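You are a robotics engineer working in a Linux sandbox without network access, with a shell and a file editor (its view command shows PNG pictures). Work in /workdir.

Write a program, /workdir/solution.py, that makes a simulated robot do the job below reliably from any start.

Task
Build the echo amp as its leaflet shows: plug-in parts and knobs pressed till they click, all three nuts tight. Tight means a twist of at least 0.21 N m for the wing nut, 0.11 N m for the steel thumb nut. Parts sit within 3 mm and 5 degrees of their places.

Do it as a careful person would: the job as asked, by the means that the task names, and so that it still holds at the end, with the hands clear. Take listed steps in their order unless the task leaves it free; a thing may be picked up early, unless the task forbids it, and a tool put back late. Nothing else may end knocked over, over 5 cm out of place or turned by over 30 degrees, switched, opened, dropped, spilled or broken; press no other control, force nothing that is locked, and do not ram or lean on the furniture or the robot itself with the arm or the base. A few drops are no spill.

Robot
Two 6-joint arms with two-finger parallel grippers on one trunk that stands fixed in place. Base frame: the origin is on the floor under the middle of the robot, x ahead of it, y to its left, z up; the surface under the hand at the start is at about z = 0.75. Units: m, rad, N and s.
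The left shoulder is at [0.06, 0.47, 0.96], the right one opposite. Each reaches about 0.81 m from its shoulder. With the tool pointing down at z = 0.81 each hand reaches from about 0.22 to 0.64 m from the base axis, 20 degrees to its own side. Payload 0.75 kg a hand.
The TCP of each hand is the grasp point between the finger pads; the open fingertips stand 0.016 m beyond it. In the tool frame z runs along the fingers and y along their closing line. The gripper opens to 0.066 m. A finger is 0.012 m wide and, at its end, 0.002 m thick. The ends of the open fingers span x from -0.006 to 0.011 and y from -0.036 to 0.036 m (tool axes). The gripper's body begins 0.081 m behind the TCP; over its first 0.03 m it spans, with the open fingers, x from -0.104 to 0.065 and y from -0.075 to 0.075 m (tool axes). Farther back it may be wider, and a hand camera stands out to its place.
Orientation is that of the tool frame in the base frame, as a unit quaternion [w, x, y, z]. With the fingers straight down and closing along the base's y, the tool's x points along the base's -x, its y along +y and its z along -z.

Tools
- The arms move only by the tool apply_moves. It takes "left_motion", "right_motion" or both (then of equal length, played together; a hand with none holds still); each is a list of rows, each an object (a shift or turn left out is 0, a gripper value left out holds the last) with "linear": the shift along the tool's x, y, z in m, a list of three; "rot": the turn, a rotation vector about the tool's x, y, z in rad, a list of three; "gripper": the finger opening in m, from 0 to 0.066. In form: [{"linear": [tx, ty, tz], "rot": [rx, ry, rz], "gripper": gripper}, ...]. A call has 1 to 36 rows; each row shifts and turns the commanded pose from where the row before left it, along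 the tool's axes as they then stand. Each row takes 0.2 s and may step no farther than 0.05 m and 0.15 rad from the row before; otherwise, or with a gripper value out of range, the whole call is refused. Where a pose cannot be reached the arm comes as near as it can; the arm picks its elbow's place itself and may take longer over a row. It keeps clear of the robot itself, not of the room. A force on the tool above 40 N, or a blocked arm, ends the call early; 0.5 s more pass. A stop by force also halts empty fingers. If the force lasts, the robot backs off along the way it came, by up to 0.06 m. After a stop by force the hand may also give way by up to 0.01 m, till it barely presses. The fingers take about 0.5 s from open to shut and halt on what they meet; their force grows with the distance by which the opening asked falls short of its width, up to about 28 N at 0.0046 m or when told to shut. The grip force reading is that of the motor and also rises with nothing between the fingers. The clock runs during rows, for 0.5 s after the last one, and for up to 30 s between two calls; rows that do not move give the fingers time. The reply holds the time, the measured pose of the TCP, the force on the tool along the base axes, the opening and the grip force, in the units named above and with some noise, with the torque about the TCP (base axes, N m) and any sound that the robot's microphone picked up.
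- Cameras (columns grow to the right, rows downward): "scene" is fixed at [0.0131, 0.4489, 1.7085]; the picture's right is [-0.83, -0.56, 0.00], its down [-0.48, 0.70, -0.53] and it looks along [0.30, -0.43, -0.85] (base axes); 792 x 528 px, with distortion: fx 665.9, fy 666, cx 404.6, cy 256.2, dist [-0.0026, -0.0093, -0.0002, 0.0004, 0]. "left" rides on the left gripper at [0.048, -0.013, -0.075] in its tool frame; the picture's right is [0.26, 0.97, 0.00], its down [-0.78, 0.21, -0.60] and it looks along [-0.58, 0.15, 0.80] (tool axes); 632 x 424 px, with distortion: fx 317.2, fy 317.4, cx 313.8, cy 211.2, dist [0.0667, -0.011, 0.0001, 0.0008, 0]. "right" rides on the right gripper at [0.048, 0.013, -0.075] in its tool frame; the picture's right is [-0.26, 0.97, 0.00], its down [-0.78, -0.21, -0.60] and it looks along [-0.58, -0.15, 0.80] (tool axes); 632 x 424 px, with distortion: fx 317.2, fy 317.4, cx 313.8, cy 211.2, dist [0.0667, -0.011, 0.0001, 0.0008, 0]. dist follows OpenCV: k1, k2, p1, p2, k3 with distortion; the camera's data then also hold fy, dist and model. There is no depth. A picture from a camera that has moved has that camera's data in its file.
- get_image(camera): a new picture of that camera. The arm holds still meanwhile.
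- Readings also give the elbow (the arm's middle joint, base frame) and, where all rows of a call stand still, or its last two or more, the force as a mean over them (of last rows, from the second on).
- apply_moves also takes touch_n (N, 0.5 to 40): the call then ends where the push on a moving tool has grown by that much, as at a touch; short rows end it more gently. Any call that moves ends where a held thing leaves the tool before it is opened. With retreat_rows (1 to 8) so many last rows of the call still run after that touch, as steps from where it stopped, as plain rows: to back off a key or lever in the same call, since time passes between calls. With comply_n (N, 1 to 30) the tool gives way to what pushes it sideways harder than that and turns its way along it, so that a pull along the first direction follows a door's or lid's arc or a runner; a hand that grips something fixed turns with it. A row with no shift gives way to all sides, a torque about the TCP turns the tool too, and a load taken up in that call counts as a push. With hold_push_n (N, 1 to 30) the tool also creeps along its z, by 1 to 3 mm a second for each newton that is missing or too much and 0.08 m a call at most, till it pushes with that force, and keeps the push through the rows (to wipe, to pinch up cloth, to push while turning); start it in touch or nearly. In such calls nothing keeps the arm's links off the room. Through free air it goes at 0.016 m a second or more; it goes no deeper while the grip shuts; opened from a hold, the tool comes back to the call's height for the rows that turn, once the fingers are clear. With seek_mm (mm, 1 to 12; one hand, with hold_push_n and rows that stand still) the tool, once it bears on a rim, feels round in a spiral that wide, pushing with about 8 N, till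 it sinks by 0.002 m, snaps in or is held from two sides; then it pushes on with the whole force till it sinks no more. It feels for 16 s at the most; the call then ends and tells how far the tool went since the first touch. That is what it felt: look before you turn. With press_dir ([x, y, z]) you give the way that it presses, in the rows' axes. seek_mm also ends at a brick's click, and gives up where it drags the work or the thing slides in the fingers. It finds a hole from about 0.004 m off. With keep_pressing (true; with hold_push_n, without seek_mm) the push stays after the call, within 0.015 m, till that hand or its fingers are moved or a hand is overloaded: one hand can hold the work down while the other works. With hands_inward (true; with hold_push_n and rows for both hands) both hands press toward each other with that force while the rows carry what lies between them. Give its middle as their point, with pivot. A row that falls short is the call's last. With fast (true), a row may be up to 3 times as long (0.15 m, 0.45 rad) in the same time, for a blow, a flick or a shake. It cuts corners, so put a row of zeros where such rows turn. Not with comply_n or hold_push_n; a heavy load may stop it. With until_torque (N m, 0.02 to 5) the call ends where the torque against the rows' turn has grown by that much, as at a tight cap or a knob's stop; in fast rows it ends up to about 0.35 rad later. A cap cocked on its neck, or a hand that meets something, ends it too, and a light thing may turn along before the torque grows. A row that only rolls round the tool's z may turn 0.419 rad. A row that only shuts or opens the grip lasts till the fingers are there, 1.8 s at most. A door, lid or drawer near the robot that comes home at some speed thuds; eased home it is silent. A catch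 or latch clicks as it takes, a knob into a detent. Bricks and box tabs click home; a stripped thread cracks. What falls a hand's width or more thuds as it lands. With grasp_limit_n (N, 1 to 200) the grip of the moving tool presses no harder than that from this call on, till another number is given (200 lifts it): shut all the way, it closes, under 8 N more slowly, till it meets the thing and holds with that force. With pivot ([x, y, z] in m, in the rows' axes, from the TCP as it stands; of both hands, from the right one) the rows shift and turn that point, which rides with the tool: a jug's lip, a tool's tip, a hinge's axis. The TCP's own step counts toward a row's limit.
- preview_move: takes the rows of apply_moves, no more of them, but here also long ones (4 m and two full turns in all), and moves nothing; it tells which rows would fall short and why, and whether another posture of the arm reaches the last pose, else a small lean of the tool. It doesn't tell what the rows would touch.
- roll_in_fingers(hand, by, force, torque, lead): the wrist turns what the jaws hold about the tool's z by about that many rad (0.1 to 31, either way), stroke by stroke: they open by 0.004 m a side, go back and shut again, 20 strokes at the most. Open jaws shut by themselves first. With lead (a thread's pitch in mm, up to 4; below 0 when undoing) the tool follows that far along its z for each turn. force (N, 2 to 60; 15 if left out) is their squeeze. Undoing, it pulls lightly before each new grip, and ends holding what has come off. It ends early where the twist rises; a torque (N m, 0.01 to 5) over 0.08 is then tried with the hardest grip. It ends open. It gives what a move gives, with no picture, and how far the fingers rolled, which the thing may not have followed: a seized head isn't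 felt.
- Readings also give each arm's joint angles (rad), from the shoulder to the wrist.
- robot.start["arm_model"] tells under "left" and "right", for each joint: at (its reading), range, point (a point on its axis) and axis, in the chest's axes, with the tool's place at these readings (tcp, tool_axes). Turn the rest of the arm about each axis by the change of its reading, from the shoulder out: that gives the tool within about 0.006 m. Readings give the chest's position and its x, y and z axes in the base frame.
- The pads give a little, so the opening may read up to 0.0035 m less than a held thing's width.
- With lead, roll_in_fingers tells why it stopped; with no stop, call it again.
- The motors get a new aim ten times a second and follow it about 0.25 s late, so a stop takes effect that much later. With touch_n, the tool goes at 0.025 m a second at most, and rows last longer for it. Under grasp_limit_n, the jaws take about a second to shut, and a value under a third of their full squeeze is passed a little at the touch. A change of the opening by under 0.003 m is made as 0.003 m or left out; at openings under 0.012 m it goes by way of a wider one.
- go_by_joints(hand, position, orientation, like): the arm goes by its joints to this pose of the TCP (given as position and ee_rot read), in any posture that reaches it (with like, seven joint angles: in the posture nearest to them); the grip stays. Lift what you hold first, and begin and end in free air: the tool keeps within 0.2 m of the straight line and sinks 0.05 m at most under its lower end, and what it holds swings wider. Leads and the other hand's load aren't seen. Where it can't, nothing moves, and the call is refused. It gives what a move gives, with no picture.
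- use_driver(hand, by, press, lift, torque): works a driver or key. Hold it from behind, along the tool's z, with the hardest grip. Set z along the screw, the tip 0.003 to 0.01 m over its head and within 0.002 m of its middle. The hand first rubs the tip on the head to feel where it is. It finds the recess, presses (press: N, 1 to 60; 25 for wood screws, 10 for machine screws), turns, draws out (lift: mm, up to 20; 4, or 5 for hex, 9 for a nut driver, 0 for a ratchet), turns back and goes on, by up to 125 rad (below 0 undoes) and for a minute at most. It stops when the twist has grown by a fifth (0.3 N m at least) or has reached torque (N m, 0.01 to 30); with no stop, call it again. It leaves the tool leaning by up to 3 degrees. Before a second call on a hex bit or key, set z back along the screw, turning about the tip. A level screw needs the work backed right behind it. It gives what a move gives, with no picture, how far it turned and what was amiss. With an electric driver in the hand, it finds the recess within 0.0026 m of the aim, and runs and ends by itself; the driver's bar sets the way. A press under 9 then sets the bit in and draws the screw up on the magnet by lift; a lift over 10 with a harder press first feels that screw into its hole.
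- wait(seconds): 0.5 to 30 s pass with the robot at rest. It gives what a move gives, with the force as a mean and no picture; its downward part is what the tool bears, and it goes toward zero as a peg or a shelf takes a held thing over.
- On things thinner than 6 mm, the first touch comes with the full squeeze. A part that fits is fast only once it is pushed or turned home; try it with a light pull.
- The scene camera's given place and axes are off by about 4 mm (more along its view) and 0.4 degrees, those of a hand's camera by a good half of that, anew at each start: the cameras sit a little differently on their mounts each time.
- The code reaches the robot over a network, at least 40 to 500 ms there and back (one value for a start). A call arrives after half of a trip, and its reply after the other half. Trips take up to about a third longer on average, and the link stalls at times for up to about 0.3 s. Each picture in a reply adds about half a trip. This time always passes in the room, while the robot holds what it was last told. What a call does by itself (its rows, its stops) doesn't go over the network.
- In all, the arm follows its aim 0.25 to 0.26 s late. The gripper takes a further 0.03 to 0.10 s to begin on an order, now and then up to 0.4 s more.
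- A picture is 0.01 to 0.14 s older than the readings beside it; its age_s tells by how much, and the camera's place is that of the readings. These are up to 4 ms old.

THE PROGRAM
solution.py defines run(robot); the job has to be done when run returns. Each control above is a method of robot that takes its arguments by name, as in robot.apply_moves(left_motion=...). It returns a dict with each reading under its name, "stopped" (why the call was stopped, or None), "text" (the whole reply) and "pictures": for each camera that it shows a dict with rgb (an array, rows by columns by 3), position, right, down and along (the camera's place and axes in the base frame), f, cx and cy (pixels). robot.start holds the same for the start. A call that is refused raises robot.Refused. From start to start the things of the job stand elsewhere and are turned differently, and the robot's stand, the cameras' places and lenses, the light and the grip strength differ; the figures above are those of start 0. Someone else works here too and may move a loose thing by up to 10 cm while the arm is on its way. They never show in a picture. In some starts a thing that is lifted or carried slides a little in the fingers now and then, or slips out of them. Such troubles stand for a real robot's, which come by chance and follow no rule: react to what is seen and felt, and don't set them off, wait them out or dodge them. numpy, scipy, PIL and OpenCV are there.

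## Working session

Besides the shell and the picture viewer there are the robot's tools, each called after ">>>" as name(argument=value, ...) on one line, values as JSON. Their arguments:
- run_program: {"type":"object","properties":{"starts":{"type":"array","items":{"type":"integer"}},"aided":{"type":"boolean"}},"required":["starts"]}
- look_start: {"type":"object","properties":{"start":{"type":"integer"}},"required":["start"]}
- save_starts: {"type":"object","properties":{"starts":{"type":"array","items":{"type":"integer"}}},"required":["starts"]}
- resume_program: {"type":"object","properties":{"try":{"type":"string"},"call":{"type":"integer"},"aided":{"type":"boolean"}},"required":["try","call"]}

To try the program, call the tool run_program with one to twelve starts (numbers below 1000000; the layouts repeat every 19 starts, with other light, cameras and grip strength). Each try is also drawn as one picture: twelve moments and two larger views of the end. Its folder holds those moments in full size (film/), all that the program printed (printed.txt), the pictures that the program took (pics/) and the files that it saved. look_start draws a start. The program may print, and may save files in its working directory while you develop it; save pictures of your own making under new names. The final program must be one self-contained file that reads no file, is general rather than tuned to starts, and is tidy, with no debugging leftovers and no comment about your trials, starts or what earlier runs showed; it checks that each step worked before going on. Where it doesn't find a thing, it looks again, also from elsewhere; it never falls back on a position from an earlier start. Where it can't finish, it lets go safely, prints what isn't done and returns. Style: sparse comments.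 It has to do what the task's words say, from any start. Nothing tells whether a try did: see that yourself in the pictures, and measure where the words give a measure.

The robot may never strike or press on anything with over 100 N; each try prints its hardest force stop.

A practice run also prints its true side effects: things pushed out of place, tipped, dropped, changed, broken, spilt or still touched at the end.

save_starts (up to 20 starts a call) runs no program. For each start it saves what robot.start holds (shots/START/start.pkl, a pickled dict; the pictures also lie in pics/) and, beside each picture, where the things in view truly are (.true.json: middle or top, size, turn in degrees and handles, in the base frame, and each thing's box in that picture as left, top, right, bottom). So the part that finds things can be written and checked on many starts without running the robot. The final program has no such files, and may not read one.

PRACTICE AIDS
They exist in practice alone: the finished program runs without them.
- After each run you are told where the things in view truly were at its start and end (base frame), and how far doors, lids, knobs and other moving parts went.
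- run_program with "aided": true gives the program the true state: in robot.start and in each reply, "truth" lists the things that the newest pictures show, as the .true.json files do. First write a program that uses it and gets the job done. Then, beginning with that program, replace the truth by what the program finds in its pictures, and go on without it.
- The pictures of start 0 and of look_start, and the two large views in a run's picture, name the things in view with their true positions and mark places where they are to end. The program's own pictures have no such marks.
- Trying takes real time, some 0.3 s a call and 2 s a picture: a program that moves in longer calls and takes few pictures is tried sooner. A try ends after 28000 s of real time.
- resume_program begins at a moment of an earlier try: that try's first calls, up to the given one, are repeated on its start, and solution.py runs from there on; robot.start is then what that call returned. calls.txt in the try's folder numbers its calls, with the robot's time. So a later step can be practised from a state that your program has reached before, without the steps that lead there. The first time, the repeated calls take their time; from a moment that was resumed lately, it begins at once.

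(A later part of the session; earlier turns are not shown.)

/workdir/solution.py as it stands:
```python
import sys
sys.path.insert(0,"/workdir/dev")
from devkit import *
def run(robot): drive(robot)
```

View /tmp/a.png

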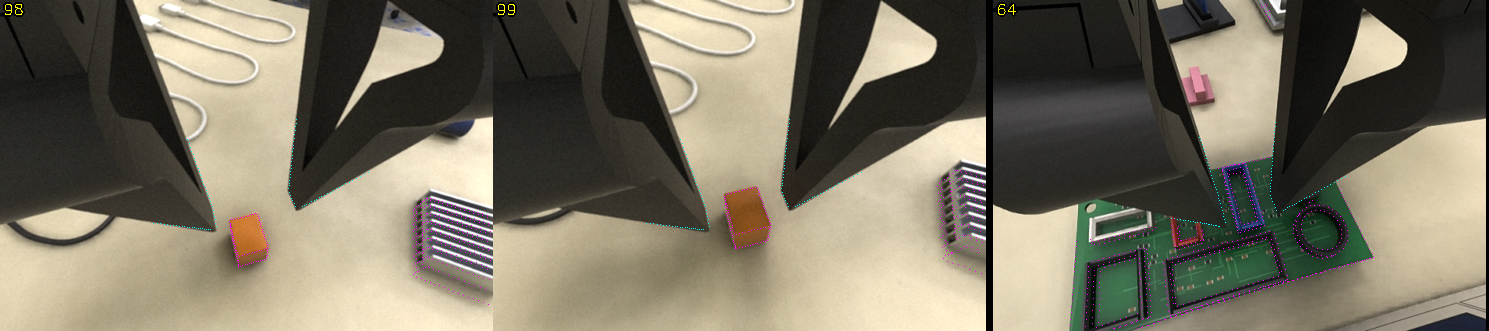

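View /workdir/runs/055_start73/film.png

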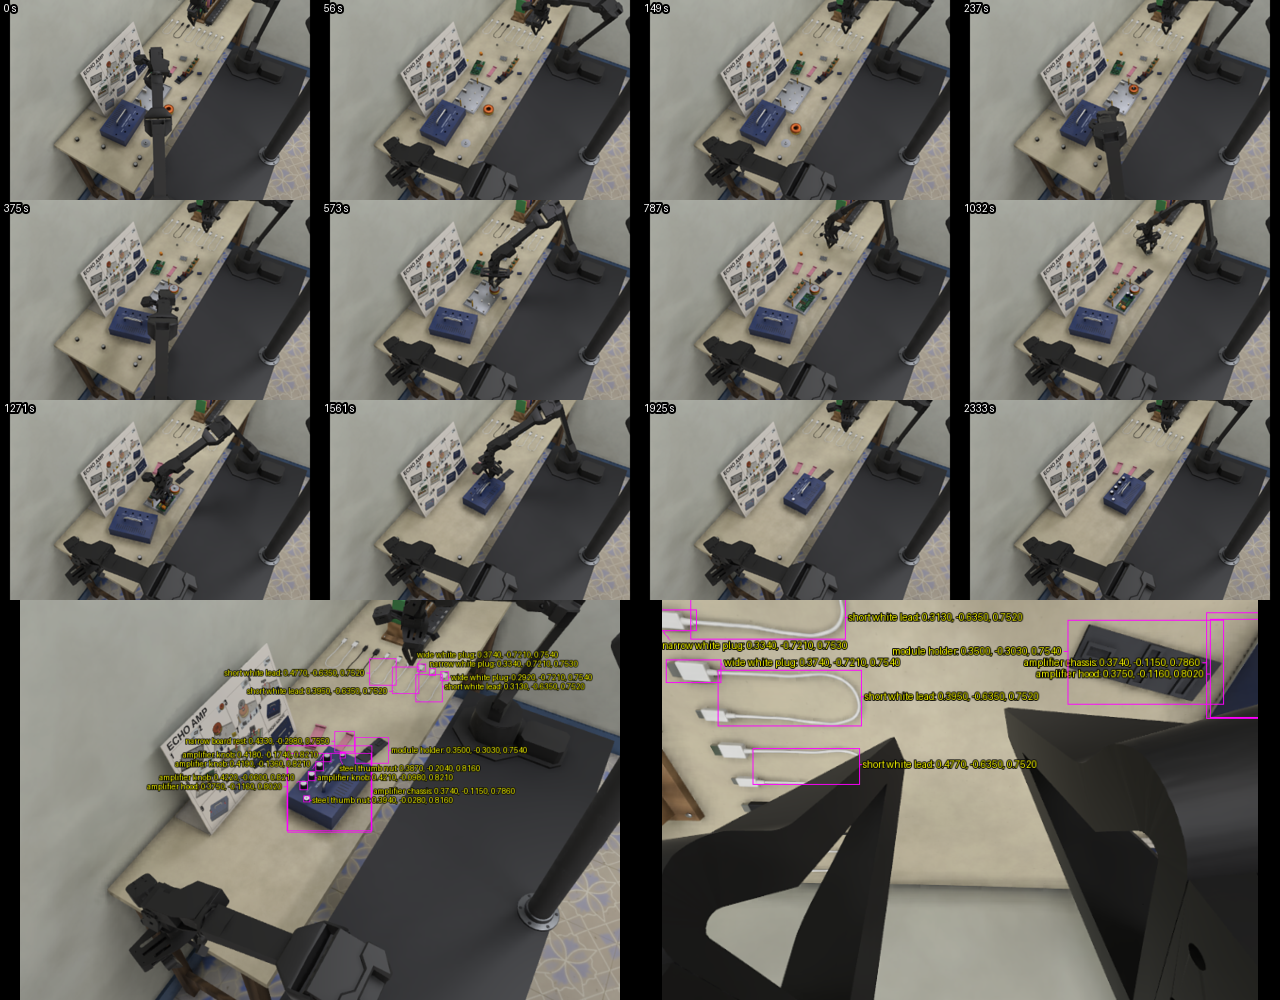

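```bash
cd /workdir/runs; python3 - <<'E'
import glob,re
n=0;bad=[];last=[]
for f in sorted(glob.glob('055*/log.txt')):
    L=open(f).read().split('\n')
    for i,l in enumerate(L):
        if l.startswith('   stroke'):
            n+=1;p=L[i-1]
            if all(' NO ' in x for x in p.split('|')[1:]): bad.append((f[:11],p[:90],l[:30]))
            if re.search(r'\] (1\.\d+) ',l): last.append(re.sub(' +',' ',l)[8:])
print(n,bad);print('\n'.join(last))
E
```

```text
424 [('055_start71', '  v217 l|thumb NO 0.03/2 0.0 0.0', '   stroke 0 [0.  4.6] 0.1 [ 2.')]
13 [ 0.1 -0.1] 0.071 [38.] 1.0 T z798.0 y-157
15 [0.4 0.2] 0.049 [12. 8. 6. 11. 5. 17.] 1.1 T z816.0 y-16
16 [0.3 0.2] 0.083 [ 2. 8. 0. 13. 16. 9.] 1.22 T z816.0 y115
13 [0. 0.] 0.059 [47.] 1.0 T z798.0 y-162
15 [0.3 0.5] 0.042 [21. 8. 9. 11. 16. 15.] 1.41 T z816.0 y-158
15 [0.2 0.1] 0.082 [21. 11. 14. 10. 8. 15.] 1.0 T z816.0 y6
13 [0. 0.] 0.079 [38.] 1.0 T z798.0 y-154
15 [0.4 0.2] 0.058 [13. 16. 4. 7. 17. 12.] 1.16 T z816.0 y-82
15 [0.5 1. ] 0.065 [10. 10. 13. 13. 9. 13.] 1.19 T z816.0 y-22
13 [0. 0.] 0.079 [30. 35.] 1.0 T z798.0 y29
14 [0.1 0.4] 0.055 [13. 13. 14. 18. 11. 10.] 1.06 T z816.0 y-50
13 [0.2 0.4] 0.061 [13. 13. 21. 14. 14. 15.] 1.05 T z816.0 y99
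13 [0. 0.] 0.091 [41.] 1.0 T z798.0 y-159
14 [0.2 0.3] 0.081 [16. 17. 9. 15. 21. 7.] 1.12 T z816.0 y-174
14 [0.2 0.2] 0.074 [14. 13. 17. 8. 16. 18.] 1.17 T z816.0 y-38
13 [0. 0.] 0.063 [38.] 1.0 T z798.0 y27
14 [0.2 0.4] 0.059 [15. 7. 13. 24. 14. 10.] 1.09 T z816.0 y24
15 [0.2 0.5] 0.084 [ 6. 11. 18. 8. 17. 12.] 1.17 T z816.0 y21
13 [0. 0.] 0.073 [42.] 1.0 T z798.0 y21
15 [0.2 0.5] 0.047 [12. 15. 11. 4. 14. 9.] 1.14 T z816.0 y1
15 [0.2 0.5] 0.075 [16. 9. 16. 6. 11. 11.] 1.22 T z816.0 y145
13 [0. 0.] 0.093 [37.] 1.0 T z798.0 y-71
13 [0. 0.] 0.089 [43.] 1.0 T z798.0 y-72
16 [0.1 0.4] 0.076 [16. 8. 8. 4. 10. 9.] 1.27 T z816.0 y172
15 [0.3 0.1] 0.069 [11. 15. 21. 9. 15. 14.] 1.35 T z816.0 y143
13 [0. 0.] 0.087 [47.] 1.0 T z798.0 y-3
15 [0.2 0.4] 0.073 [ 7. 14. 17. 7. 10. 11.] 1.2 T z816.0 y-31
14 [0.1 0.4] 0.058 [18. 7. 18. 15. 16. 17.] 1.28 T z816.0 y-150
```

```bash
cd /workdir/dev; wc -l src/*; cat build.py; cat ed.py
```

```text
   256 src/p1_geom.py
   292 src/p2_parts.py
   244 src/p3_vision.py
    83 src/p4_filter.py
   241 src/p5_arm.py
   141 src/p6_room.py
   188 src/p7_find.py
   330 src/p8_world.py
   436 src/p9_bench.py
   153 src/pA_job.py
  2364 total
import sys,glob
src=''.join(open(f).read() for f in sorted(glob.glob('/workdir/dev/src/p*.py')))
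open('/workdir/dev/core.py','w').write(src)
if len(sys.argv)>1:
    src='import sys\nsys.path.insert(0,"/workdir/dev")\nfrom devkit import *\n'+open('/workdir/dev/'+sys.argv[1]).read()
else: src=''.join(l for l in src.splitlines(True) if not l.rstrip().endswith('# DEV'))
open('/workdir/solution.py','w').write(src.rstrip()+'\n')
def sub(f,a,b,n=1):
    f=f if '/' in f or f.endswith('.py') else __import__('glob').glob(f'/workdir/dev/src/{f}_*')[0]
    s=open(f).read(); assert s.count(a)>=1,(f,a)
    if n: assert s.count(a)==n,(f,a,s.count(a))
    open(f,'w').write(s.replace(a,b))
def between(f,a,b,new):
    f=f if '/' in f or f.endswith('.py') else __import__('glob').glob(f'/workdir/dev/src/{f}_*')[0]
    s=open(f).read();i=s.index(a);j=s.index(b,i) if b else len(s)
    open(f,'w').write(s[:i]+new+s[j:])
```

```bash
cd /workdir/dev; cat src/p8_world.py
```

```text
# ---------------------------------------------------------------- the table and its things

LYING = np.diag(np.r_[1, 1, 0.3, 0.6 * DEG, 0.6 * DEG, 3 * DEG] ** 2)
PROPPED = spread((1, 1, 3), (2, 2, 3))
FALLEN = spread((1, 1, 2), (4, 4, 3))
UNCALIBRATED = spread((15, 15, 12), (4, 4, 6))
ROUGH = spread((6, 6, 1.5), (0.5, 0.5, 8))
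SLIPPED = spread((3, 3, 3), (5, 5, 3))
NUDGED = spread((4, 4, 0.3), (0.5, 0.5, 6))
JOLTED = spread((0.7, 0.7, 0), (0, 0, 0.25))
SHOVED = spread((4, 4, 0), (0, 0, 2))
SET_DOWN = spread((1.5, 1.5, 0.3), (0.4, 0.4, 3))
SEATED = spread((0.6, 0.6, 0.2), (0.25, 0.25, 1))
THREADED = spread((0.3, 0.3, 0.5), (0.3, 0.3, 1))
REGRASP = 3.0
LARGE_MARKS, SMALL_MARKS = (HOOD, MAIN, CHASSIS), (TONE, NUT, KNOB)
IN_HAND = spread((1.5, 0.6, 1.0), (1, 2, 1.5))
FINGERS = {side: finger_shape(side, 0) for side in (-1, 1)}
FINGER_COVERS = {side: finger_shape(side, 1.0) for side in (-1, 1)}


class Thing(Frame):
    def __init__(self, kalman, kind, T, cov):
        super().__init__(kalman, None, T, cov)
        self.kind, self.shape, self.name, self.mounted = kind, kind.shape, kind.name, kind is CHASSIS
        self.top_known, self.two_way = not kind.badge, kind.lies or tilt_of(T) > 1
        self.origin, self.regrasps, self.fit = T, 0, None

    @property
    def middle(self):
        return apply(self.T, self.shape.middle)

    @property
    def perched(self):
        return not self.parent and self.kind.perch > 2 and self.place[Z] > TABLE_Z + 2 and tilt_of(self.T) < 0.3


class Site:
    """Where a part belongs: on which other site, how high above its seat it enters, and which points must line up."""

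    def __init__(self, kind, under, place, entry=0.0, keys=((0, 0, 0),), play=0.6, clicks=False, torque=0.0):
        self.kind, self.under, self.local, self.entry = kind, under, pose(place), entry
        self.keys, self.play, self.clicks, self.torque = np.array(keys, float), play, clicks, torque
        self.part, self.arm, self.done = None, None, False

    @property
    def base(self):
        return self.under.part

    @property
    def T(self):
        return (self.base or self.under).T @ self.local

    def miss(self, thing):
        """How far the thing's key points are off sideways, and how high above the seat."""
        off = apply(inverse(self.T) @ thing.T, self.keys) - self.keys
        return norm(off[:, :2]).max(), off[:, Z].mean()

    def take_over(self, height, cov, turned=0.0):
        """From now on the part rides on the amp, so high above its seat."""
        yaw = yaw_of(inverse(self.T) @ self.part.T) + turned
        self.part.reset(self.base, self.local @ pose((0, 0, height), about(Z, yaw)), cov)

    def disown(self):
        """Counts the part as loose again."""
        self.part.attach(None)
        self.part.mounted, self.part = False, None

    def give_up(self):
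        self.disown()
        raise Failed(f"the {self.kind.name} is not in its place")


def leaflet(chassis):
    """The sites in the order of the leaflet's steps."""
    def socket(kind, x, y, *_, **options):
        return Site(kind, main, (x, y, 1.6), 4.7, clicks=True, **options)

    root = Site(CHASSIS, None, (0, 0, 0))
    root.part = chassis
    tone = Site(TONE, root, (0, -46, 30), 8.5, [(-71, 6, 0), (71, 6, 0)], 0.8)
    main = Site(MAIN, root, (34, 30, 17.1), 8.5, [(-53, -22, 0), (53, -22, 0)], 0.8)
    return [Site(RING, root, (*POST, 7), 46), Site(DISC, root, (*POST, 33), 20),
            Site(WING, root, (*POST, 41.7), 11.3, torque=0.21), tone, main,
            socket(FUSE, *SOCKETS["fuse"]), socket(RELAY, *SOCKETS["relay"]), *(socket(CAP, *at) for at in CAP_SOCKETS),
            socket(SINK, *SOCKETS["sink"], keys=[(-20, 0, 0), (20, 0, 0)]),
            socket(BLUE_MODULE, *SOCKETS["blue"]), socket(RED_MODULE, *SOCKETS["red"]),
            Site(HOOD, root, (0, 0, 7), 15.4, [(*at, 0) for at in STUDS], 0.9),
            *(Site(NUT, root, (*at, 61), 11, torque=0.11) for at in STUDS),
            *(Site(KNOB, tone, (x, 0, 33), 12, clicks=True) for x, _ in SHAFTS)]


class World:
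    """The table with its things, as far as the cameras have shown them."""

    def __init__(self, robot):
        self.robot, self.kalman, self.things = robot, Filter(), []
        self.arms = [Arm(robot, self.kalman, name) for name in HANDS]
        self.ground, self.searched = np.full(Room.SIZE, TABLE_Z, np.float32), PLAN[..., X] < 660
        self.sites, self.lost, self.in_vain, self.amp_seen = [], {}, 0, False

    @property
    def chassis(self):
        return self.things[0]

    def other(self, arm):
        return self.arms[arm is self.arms[0]]

    def add(self, kind, T, cov):
        self.things.append(Thing(self.kalman, kind, T, cov))
        return self.things[-1]

    def forget(self, thing):
        """Strikes a loose thing off, so that it is looked for anew."""
        self.things.remove(thing)
        self.lost[thing.kind] = thing.place

    def lose(self, thing, how):
        if not thing.mounted:
            self.forget(thing)
        raise Failed(f"the {thing.name} {how}")

    def all_of(self, kind):
        return [thing for thing in self.things if thing.kind is kind]

    def loose(self):
        return [thing for thing in self.things if not thing.mounted and not thing.parent]

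    def bodies(self, without=()):
        return [(thing.shape, thing.T) for thing in self.things if thing not in without]

    def room(self, without=()):
        return Room(self.ground, [(t.shape, t.T) for t in self.things if t not in without and t.parent not in self.arms])

    def view(self, arm, picture=None):
        picture = picture or arm.picture()
        tool = inverse(arm.camera.local)
        own = [(FINGER_COVERS[side], tool @ pose((0, side * arm.gap / 2, 0))) for side in (-1, 1)]
        view = View(picture, arm.camera.T, own, arm.gain)
        arm.gain = view.gain
        return view

    def fit(self, view, H, shape, T, others, doubt=0):
        cov = self.kalman.doubt(H) + doubt
        J = view.jacobian(apply(T, shape.middle)[None], T[:3, 3])[0]
        reach = min(3 * np.sqrt(np.linalg.eigvalsh(J @ cov @ J.T).max()), 45)
        return view.track(shape, T, cov, others, reach if reach > 4 else 0)

    def accept(self, view, arm, H, T, fit, floor):
        soften = np.linalg.inv(np.eye(6) + fit.info @ floor)
        self.kalman.update(H, soften @ fit.info, soften @ (fit.info @ twist_between(T, fit.T) + fit.pull))
        view.camera = arm.camera.T

    def measure(self, view, arm, thing, doubt=None, least=0.55):
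        """Fits a known thing to the picture and, if it matches, learns from that. With doubt, it may have shifted."""
        if not view.shows(thing.middle, thing.shape.radius):
            return False
        T, others = thing.T, [(t.shape, t.T) for t in self.things if t is not thing]
        if thing.kind in (BLUE_MODULE, RED_MODULE) and thing.perched:
            others.append((RACK, T))
        H = thing.against(arm.camera)
        mover = self.chassis if doubt is SHOVED else thing
        fit = self.fit(view, H, thing.shape, T, others)
        if doubt is not None and fit.share < 0.9:
            A = lever(mover.place, thing.place)
            wider = self.fit(view, H, thing.shape, T, others, A @ doubt @ A.T)
            if wider.share > max(fit.share + 0.08, 0.55) and wider.count > 60 * (doubt is SHOVED):
                fit = wider
        thing.fit = fit
        if fit.share < (0.4 if thing is arm.held else least) or fit.count < 15:
            return False
        step = twist_between(T, fit.T)
        surprise = (step @ fit.info @ step - 2 * np.trace(fit.info @ self.kalman.doubt(H))) / fit.count - 0.7
        if doubt is not None and surprise > 0:
            mover.loosen(doubt * min(surprise / 25, 1))
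        size, ray = thing.shape.radius, thing.middle - view.camera[:3, 3]
        floor = spread(0.12, 0.15 / size / DEG)
        floor[:3, :3] += np.outer(ray, ray) * ((0.5 if thing is arm.held else 0.2) / size) ** 2
        self.accept(view, arm, H, T, fit, floor)
        return True

    def measure_fingers(self, arm, picture=None):
        view = self.view(arm, picture)
        view.own = []
        for side in (-1, 1):
            T = arm.T @ pose((0, side * arm.gap / 2, 0))
            H = arm.against(arm.camera, T[:3, 3])
            fit = self.fit(view, H, FINGERS[side], T, [])
            if fit.share > 0.6:
                self.accept(view, arm, H, T, fit, spread(0.3, 0.3))

    def bearings(self, view, arm, but=None):
        """Measures parts of the amp, which may have slid as a whole. Tells whether one was seen."""
        seen = False
        for kind in LARGE_MARKS + SMALL_MARKS:
            for mark in self.all_of(kind):
                if mark.mounted and mark is not but:
                    seen |= self.measure(view, arm, mark, SHOVED if kind in LARGE_MARKS and not seen else None)
        return seen

    def look(self, arm, thing, doubt=None, at_amp=False):
        """Measures a thing in a new picture, and the amp too if asked. Tells whether the thing was seen."""
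        view = self.view(arm)
        self.amp_seen = at_amp and self.bearings(view, arm, thing)
        return self.measure(view, arm, thing, doubt)

    def recall(self, shot):
        """The view of an earlier picture, from where its camera is now believed to have been."""
        arm, reply, picture = shot
        arm.take_in(reply)
        arm.moved_to(camera_pose(picture) @ inverse(arm.mount))
        return self.view(arm, picture)

    def scans(self, shots, without=()):
        return [Scan(self.recall(shot), self.bodies(without)) for shot in shots]

    def sightings(self, shots):
        """Guesses at the chassis in single pictures of an arm whose errors are still unknown, the best first."""
        found = []
        for shot in shots:
            scan = Scan(self.recall(shot), [])
            found += [(merit, T, shot) for merit, T in find([scan], CHASSIS, CHASSIS.usual, PLAN[..., X] < 640, 2, UNCALIBRATED)[:1]]
            if found and found[-1][0] > 1.25:
                break
        return sorted((guess for guess in found if guess[0] > 0.75), key=lambda guess: -guess[0])

    def anchor(self, shots):
        """Finds the chassis, and by it the arms' largest errors."""
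        found = [self.sightings([shot for shot in shots if shot[0] is arm]) for arm in self.arms]
        pairs = [(a, b) for a, b in itertools.product(*found) if norm(twist_between(a[1], b[1]) * (1, 1, 1, 0, 0, 250)) < 120]
        if not pairs:
            raise Failed("the chassis is not in sight")
        pair = max(pairs, key=lambda pair: pair[0][0] + pair[1][0])
        chassis = self.add(CHASSIS, CHASSIS.resting(pair[0][1]), spread((60, 60, 1), (0.1, 0.1, 20)))
        for _, T, shot in pair:
            view, arm = self.recall(shot), shot[0]
            H = chassis.against(arm.camera)
            fit = view.track(chassis.shape, chassis.T, self.kalman.doubt(H), start=T)
            self.accept(view, arm, H, chassis.T, fit, spread(1, 0.5))
        self.study(shots, chassis)

    def study(self, shots, thing):
        """Measures a thing in all these pictures, the surest ones first."""
        for least in (0.8, 0.7, 0.55):
            shots = [shot for shot in shots if not self.measure(self.recall(shot), shot[0], thing, least=least)]

    def discover(self, shots, scans, kind):
        """Adds the missing things of a kind that the scans show. Near where one was lost, it may have fallen over."""
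        count, cov = KIT[kind] - len(self.all_of(kind)), PROPPED if kind is TONE else LYING
        cov = FALLEN if kind in self.lost and kind.shape.radius > 25 else cov
        grey = np.ptp(kind.shape.colour[:3]) < 20
        least = np.clip(1.07 - 0.07 * self.in_vain, 0.8, 1.0 if grey else 0.85)
        found = find(scans, kind, kind.usual, self.searched, count + 2, cov + ROUGH)
        for rest in kind.rests if kind in self.lost else ():
            near = self.searched & (norm(PLAN - self.lost[kind][:2]) < 160 + 80 * self.in_vain)
            found += find(scans, kind, kind.poses([rest]), near, count + 1, cov + ROUGH)
        print("|" + kind.name[:4], end="")  # DEV
        for merit, T in sorted(found, key=first, reverse=True):
            middle = apply(T, kind.shape.middle)
            if all(norm(middle - thing.middle) > 12 for thing in self.things):  # DEV
                print(f" {merit:.2f}" + "*" * int(count and merit > least), end="")  # DEV
            if count and merit > least and all(norm(middle - thing.middle) > 12 for thing in self.things):
                count -= 1
                thing = self.add(kind, kind.resting(T), cov + ROUGH * (1, 1, 0, 0, 0, 1))
                best = best_scans(scans, kind.shape, T, 3) if kind.shape.radius < 50 else range(len(shots))
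                self.study([shots[k] for k in best], thing)
                for scan in scans:
                    scan.leave_out([(thing.shape, thing.T)])

    def chart(self, scans):
        """Maps what stands on the table besides the kit."""
        heights = relief(scans, self.bodies())
        self.searched = (heights >= TABLE_Z) & (heights <= TABLE_Z + CLUTTER) & (PLAN[..., X] > TABLE_EDGE - 10)
        cells = [np.clip((Room.CORNER[k] + np.arange(Room.SIZE[k]) - PLAN[0, 0, k]) / PACE + 0.5, 0, PLAN.shape[k] - 1)
                 for k in (X, Y)]
        self.ground = heights[np.ix_(*(axis.astype(int) for axis in cells))]
        for thing in self.things:
            if thing.perched:
                Room.stamp(self.ground, apply(thing.T, thing.shape.footprint(-6 if thing.kind is MAIN else 4)))

    def confirm(self, shots, scans, thing, least):
        """Tells whether the best pictures show the thing where it is believed to be."""
        seen = [self.measure(self.recall(shots[k]), shots[k][0], thing, SET_DOWN, least)
                for k in best_scans(scans, thing.shape, thing.T, 4)]
        print("   unconfirmed", thing.name, seen) if 2 * sum(seen) < len(seen) else None  # DEV
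        return 2 * sum(seen) >= len(seen)

    def review(self, shots):
        """Forgets the loose things that are no longer where they were, and with a bare chassis everything."""
        for shot in shots:
            self.bearings(self.recall(shot), shot[0])
        loose, bare = self.loose(), len(self.loose()) == len(self.things) - 1
        scans = self.scans(shots, loose + [self.chassis] * bare)
        if bare and not self.confirm(shots, scans, self.chassis, 0.6):
            self.things = []
            return
        for thing in loose:
            if not self.confirm(shots, scans, thing, 0.6):
                self.forget(thing)

    def search_sites(self, shots):
        """Looks whether lost parts stand at their sites."""
        for site in self.sites:
            if site.kind in self.lost and site.kind in self.missing() and site.base and not site.part:
                thing = self.add(site.kind, site.T, SEATED)
                if not self.confirm(shots, [Scan(self.recall(shot), []) for shot in shots], thing, 0.7):
                    self.things.remove(thing)

    def take_stock(self, shots):
        """Finds the kit in the pictures of a tour, the large parts first, as they teach the arms' errors."""
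        if self.things:
            self.review(shots)
        if not self.things:
            self.anchor(shots)
        for kind in self.missing():
            if kind.shape.radius > 50:
                self.discover(shots, self.scans(shots), kind)
        scans = self.scans(shots)
        self.chart(scans)
        for _ in range(2):
            for kind in self.missing():
                self.discover(shots, scans, kind)
            self.chart(scans)
        self.search_sites(shots)
        self.in_vain = self.in_vain + 1 if self.missing() else 0

    def missing(self):
        return [kind for kind, count in KIT.items() if len(self.all_of(kind)) < count]
```

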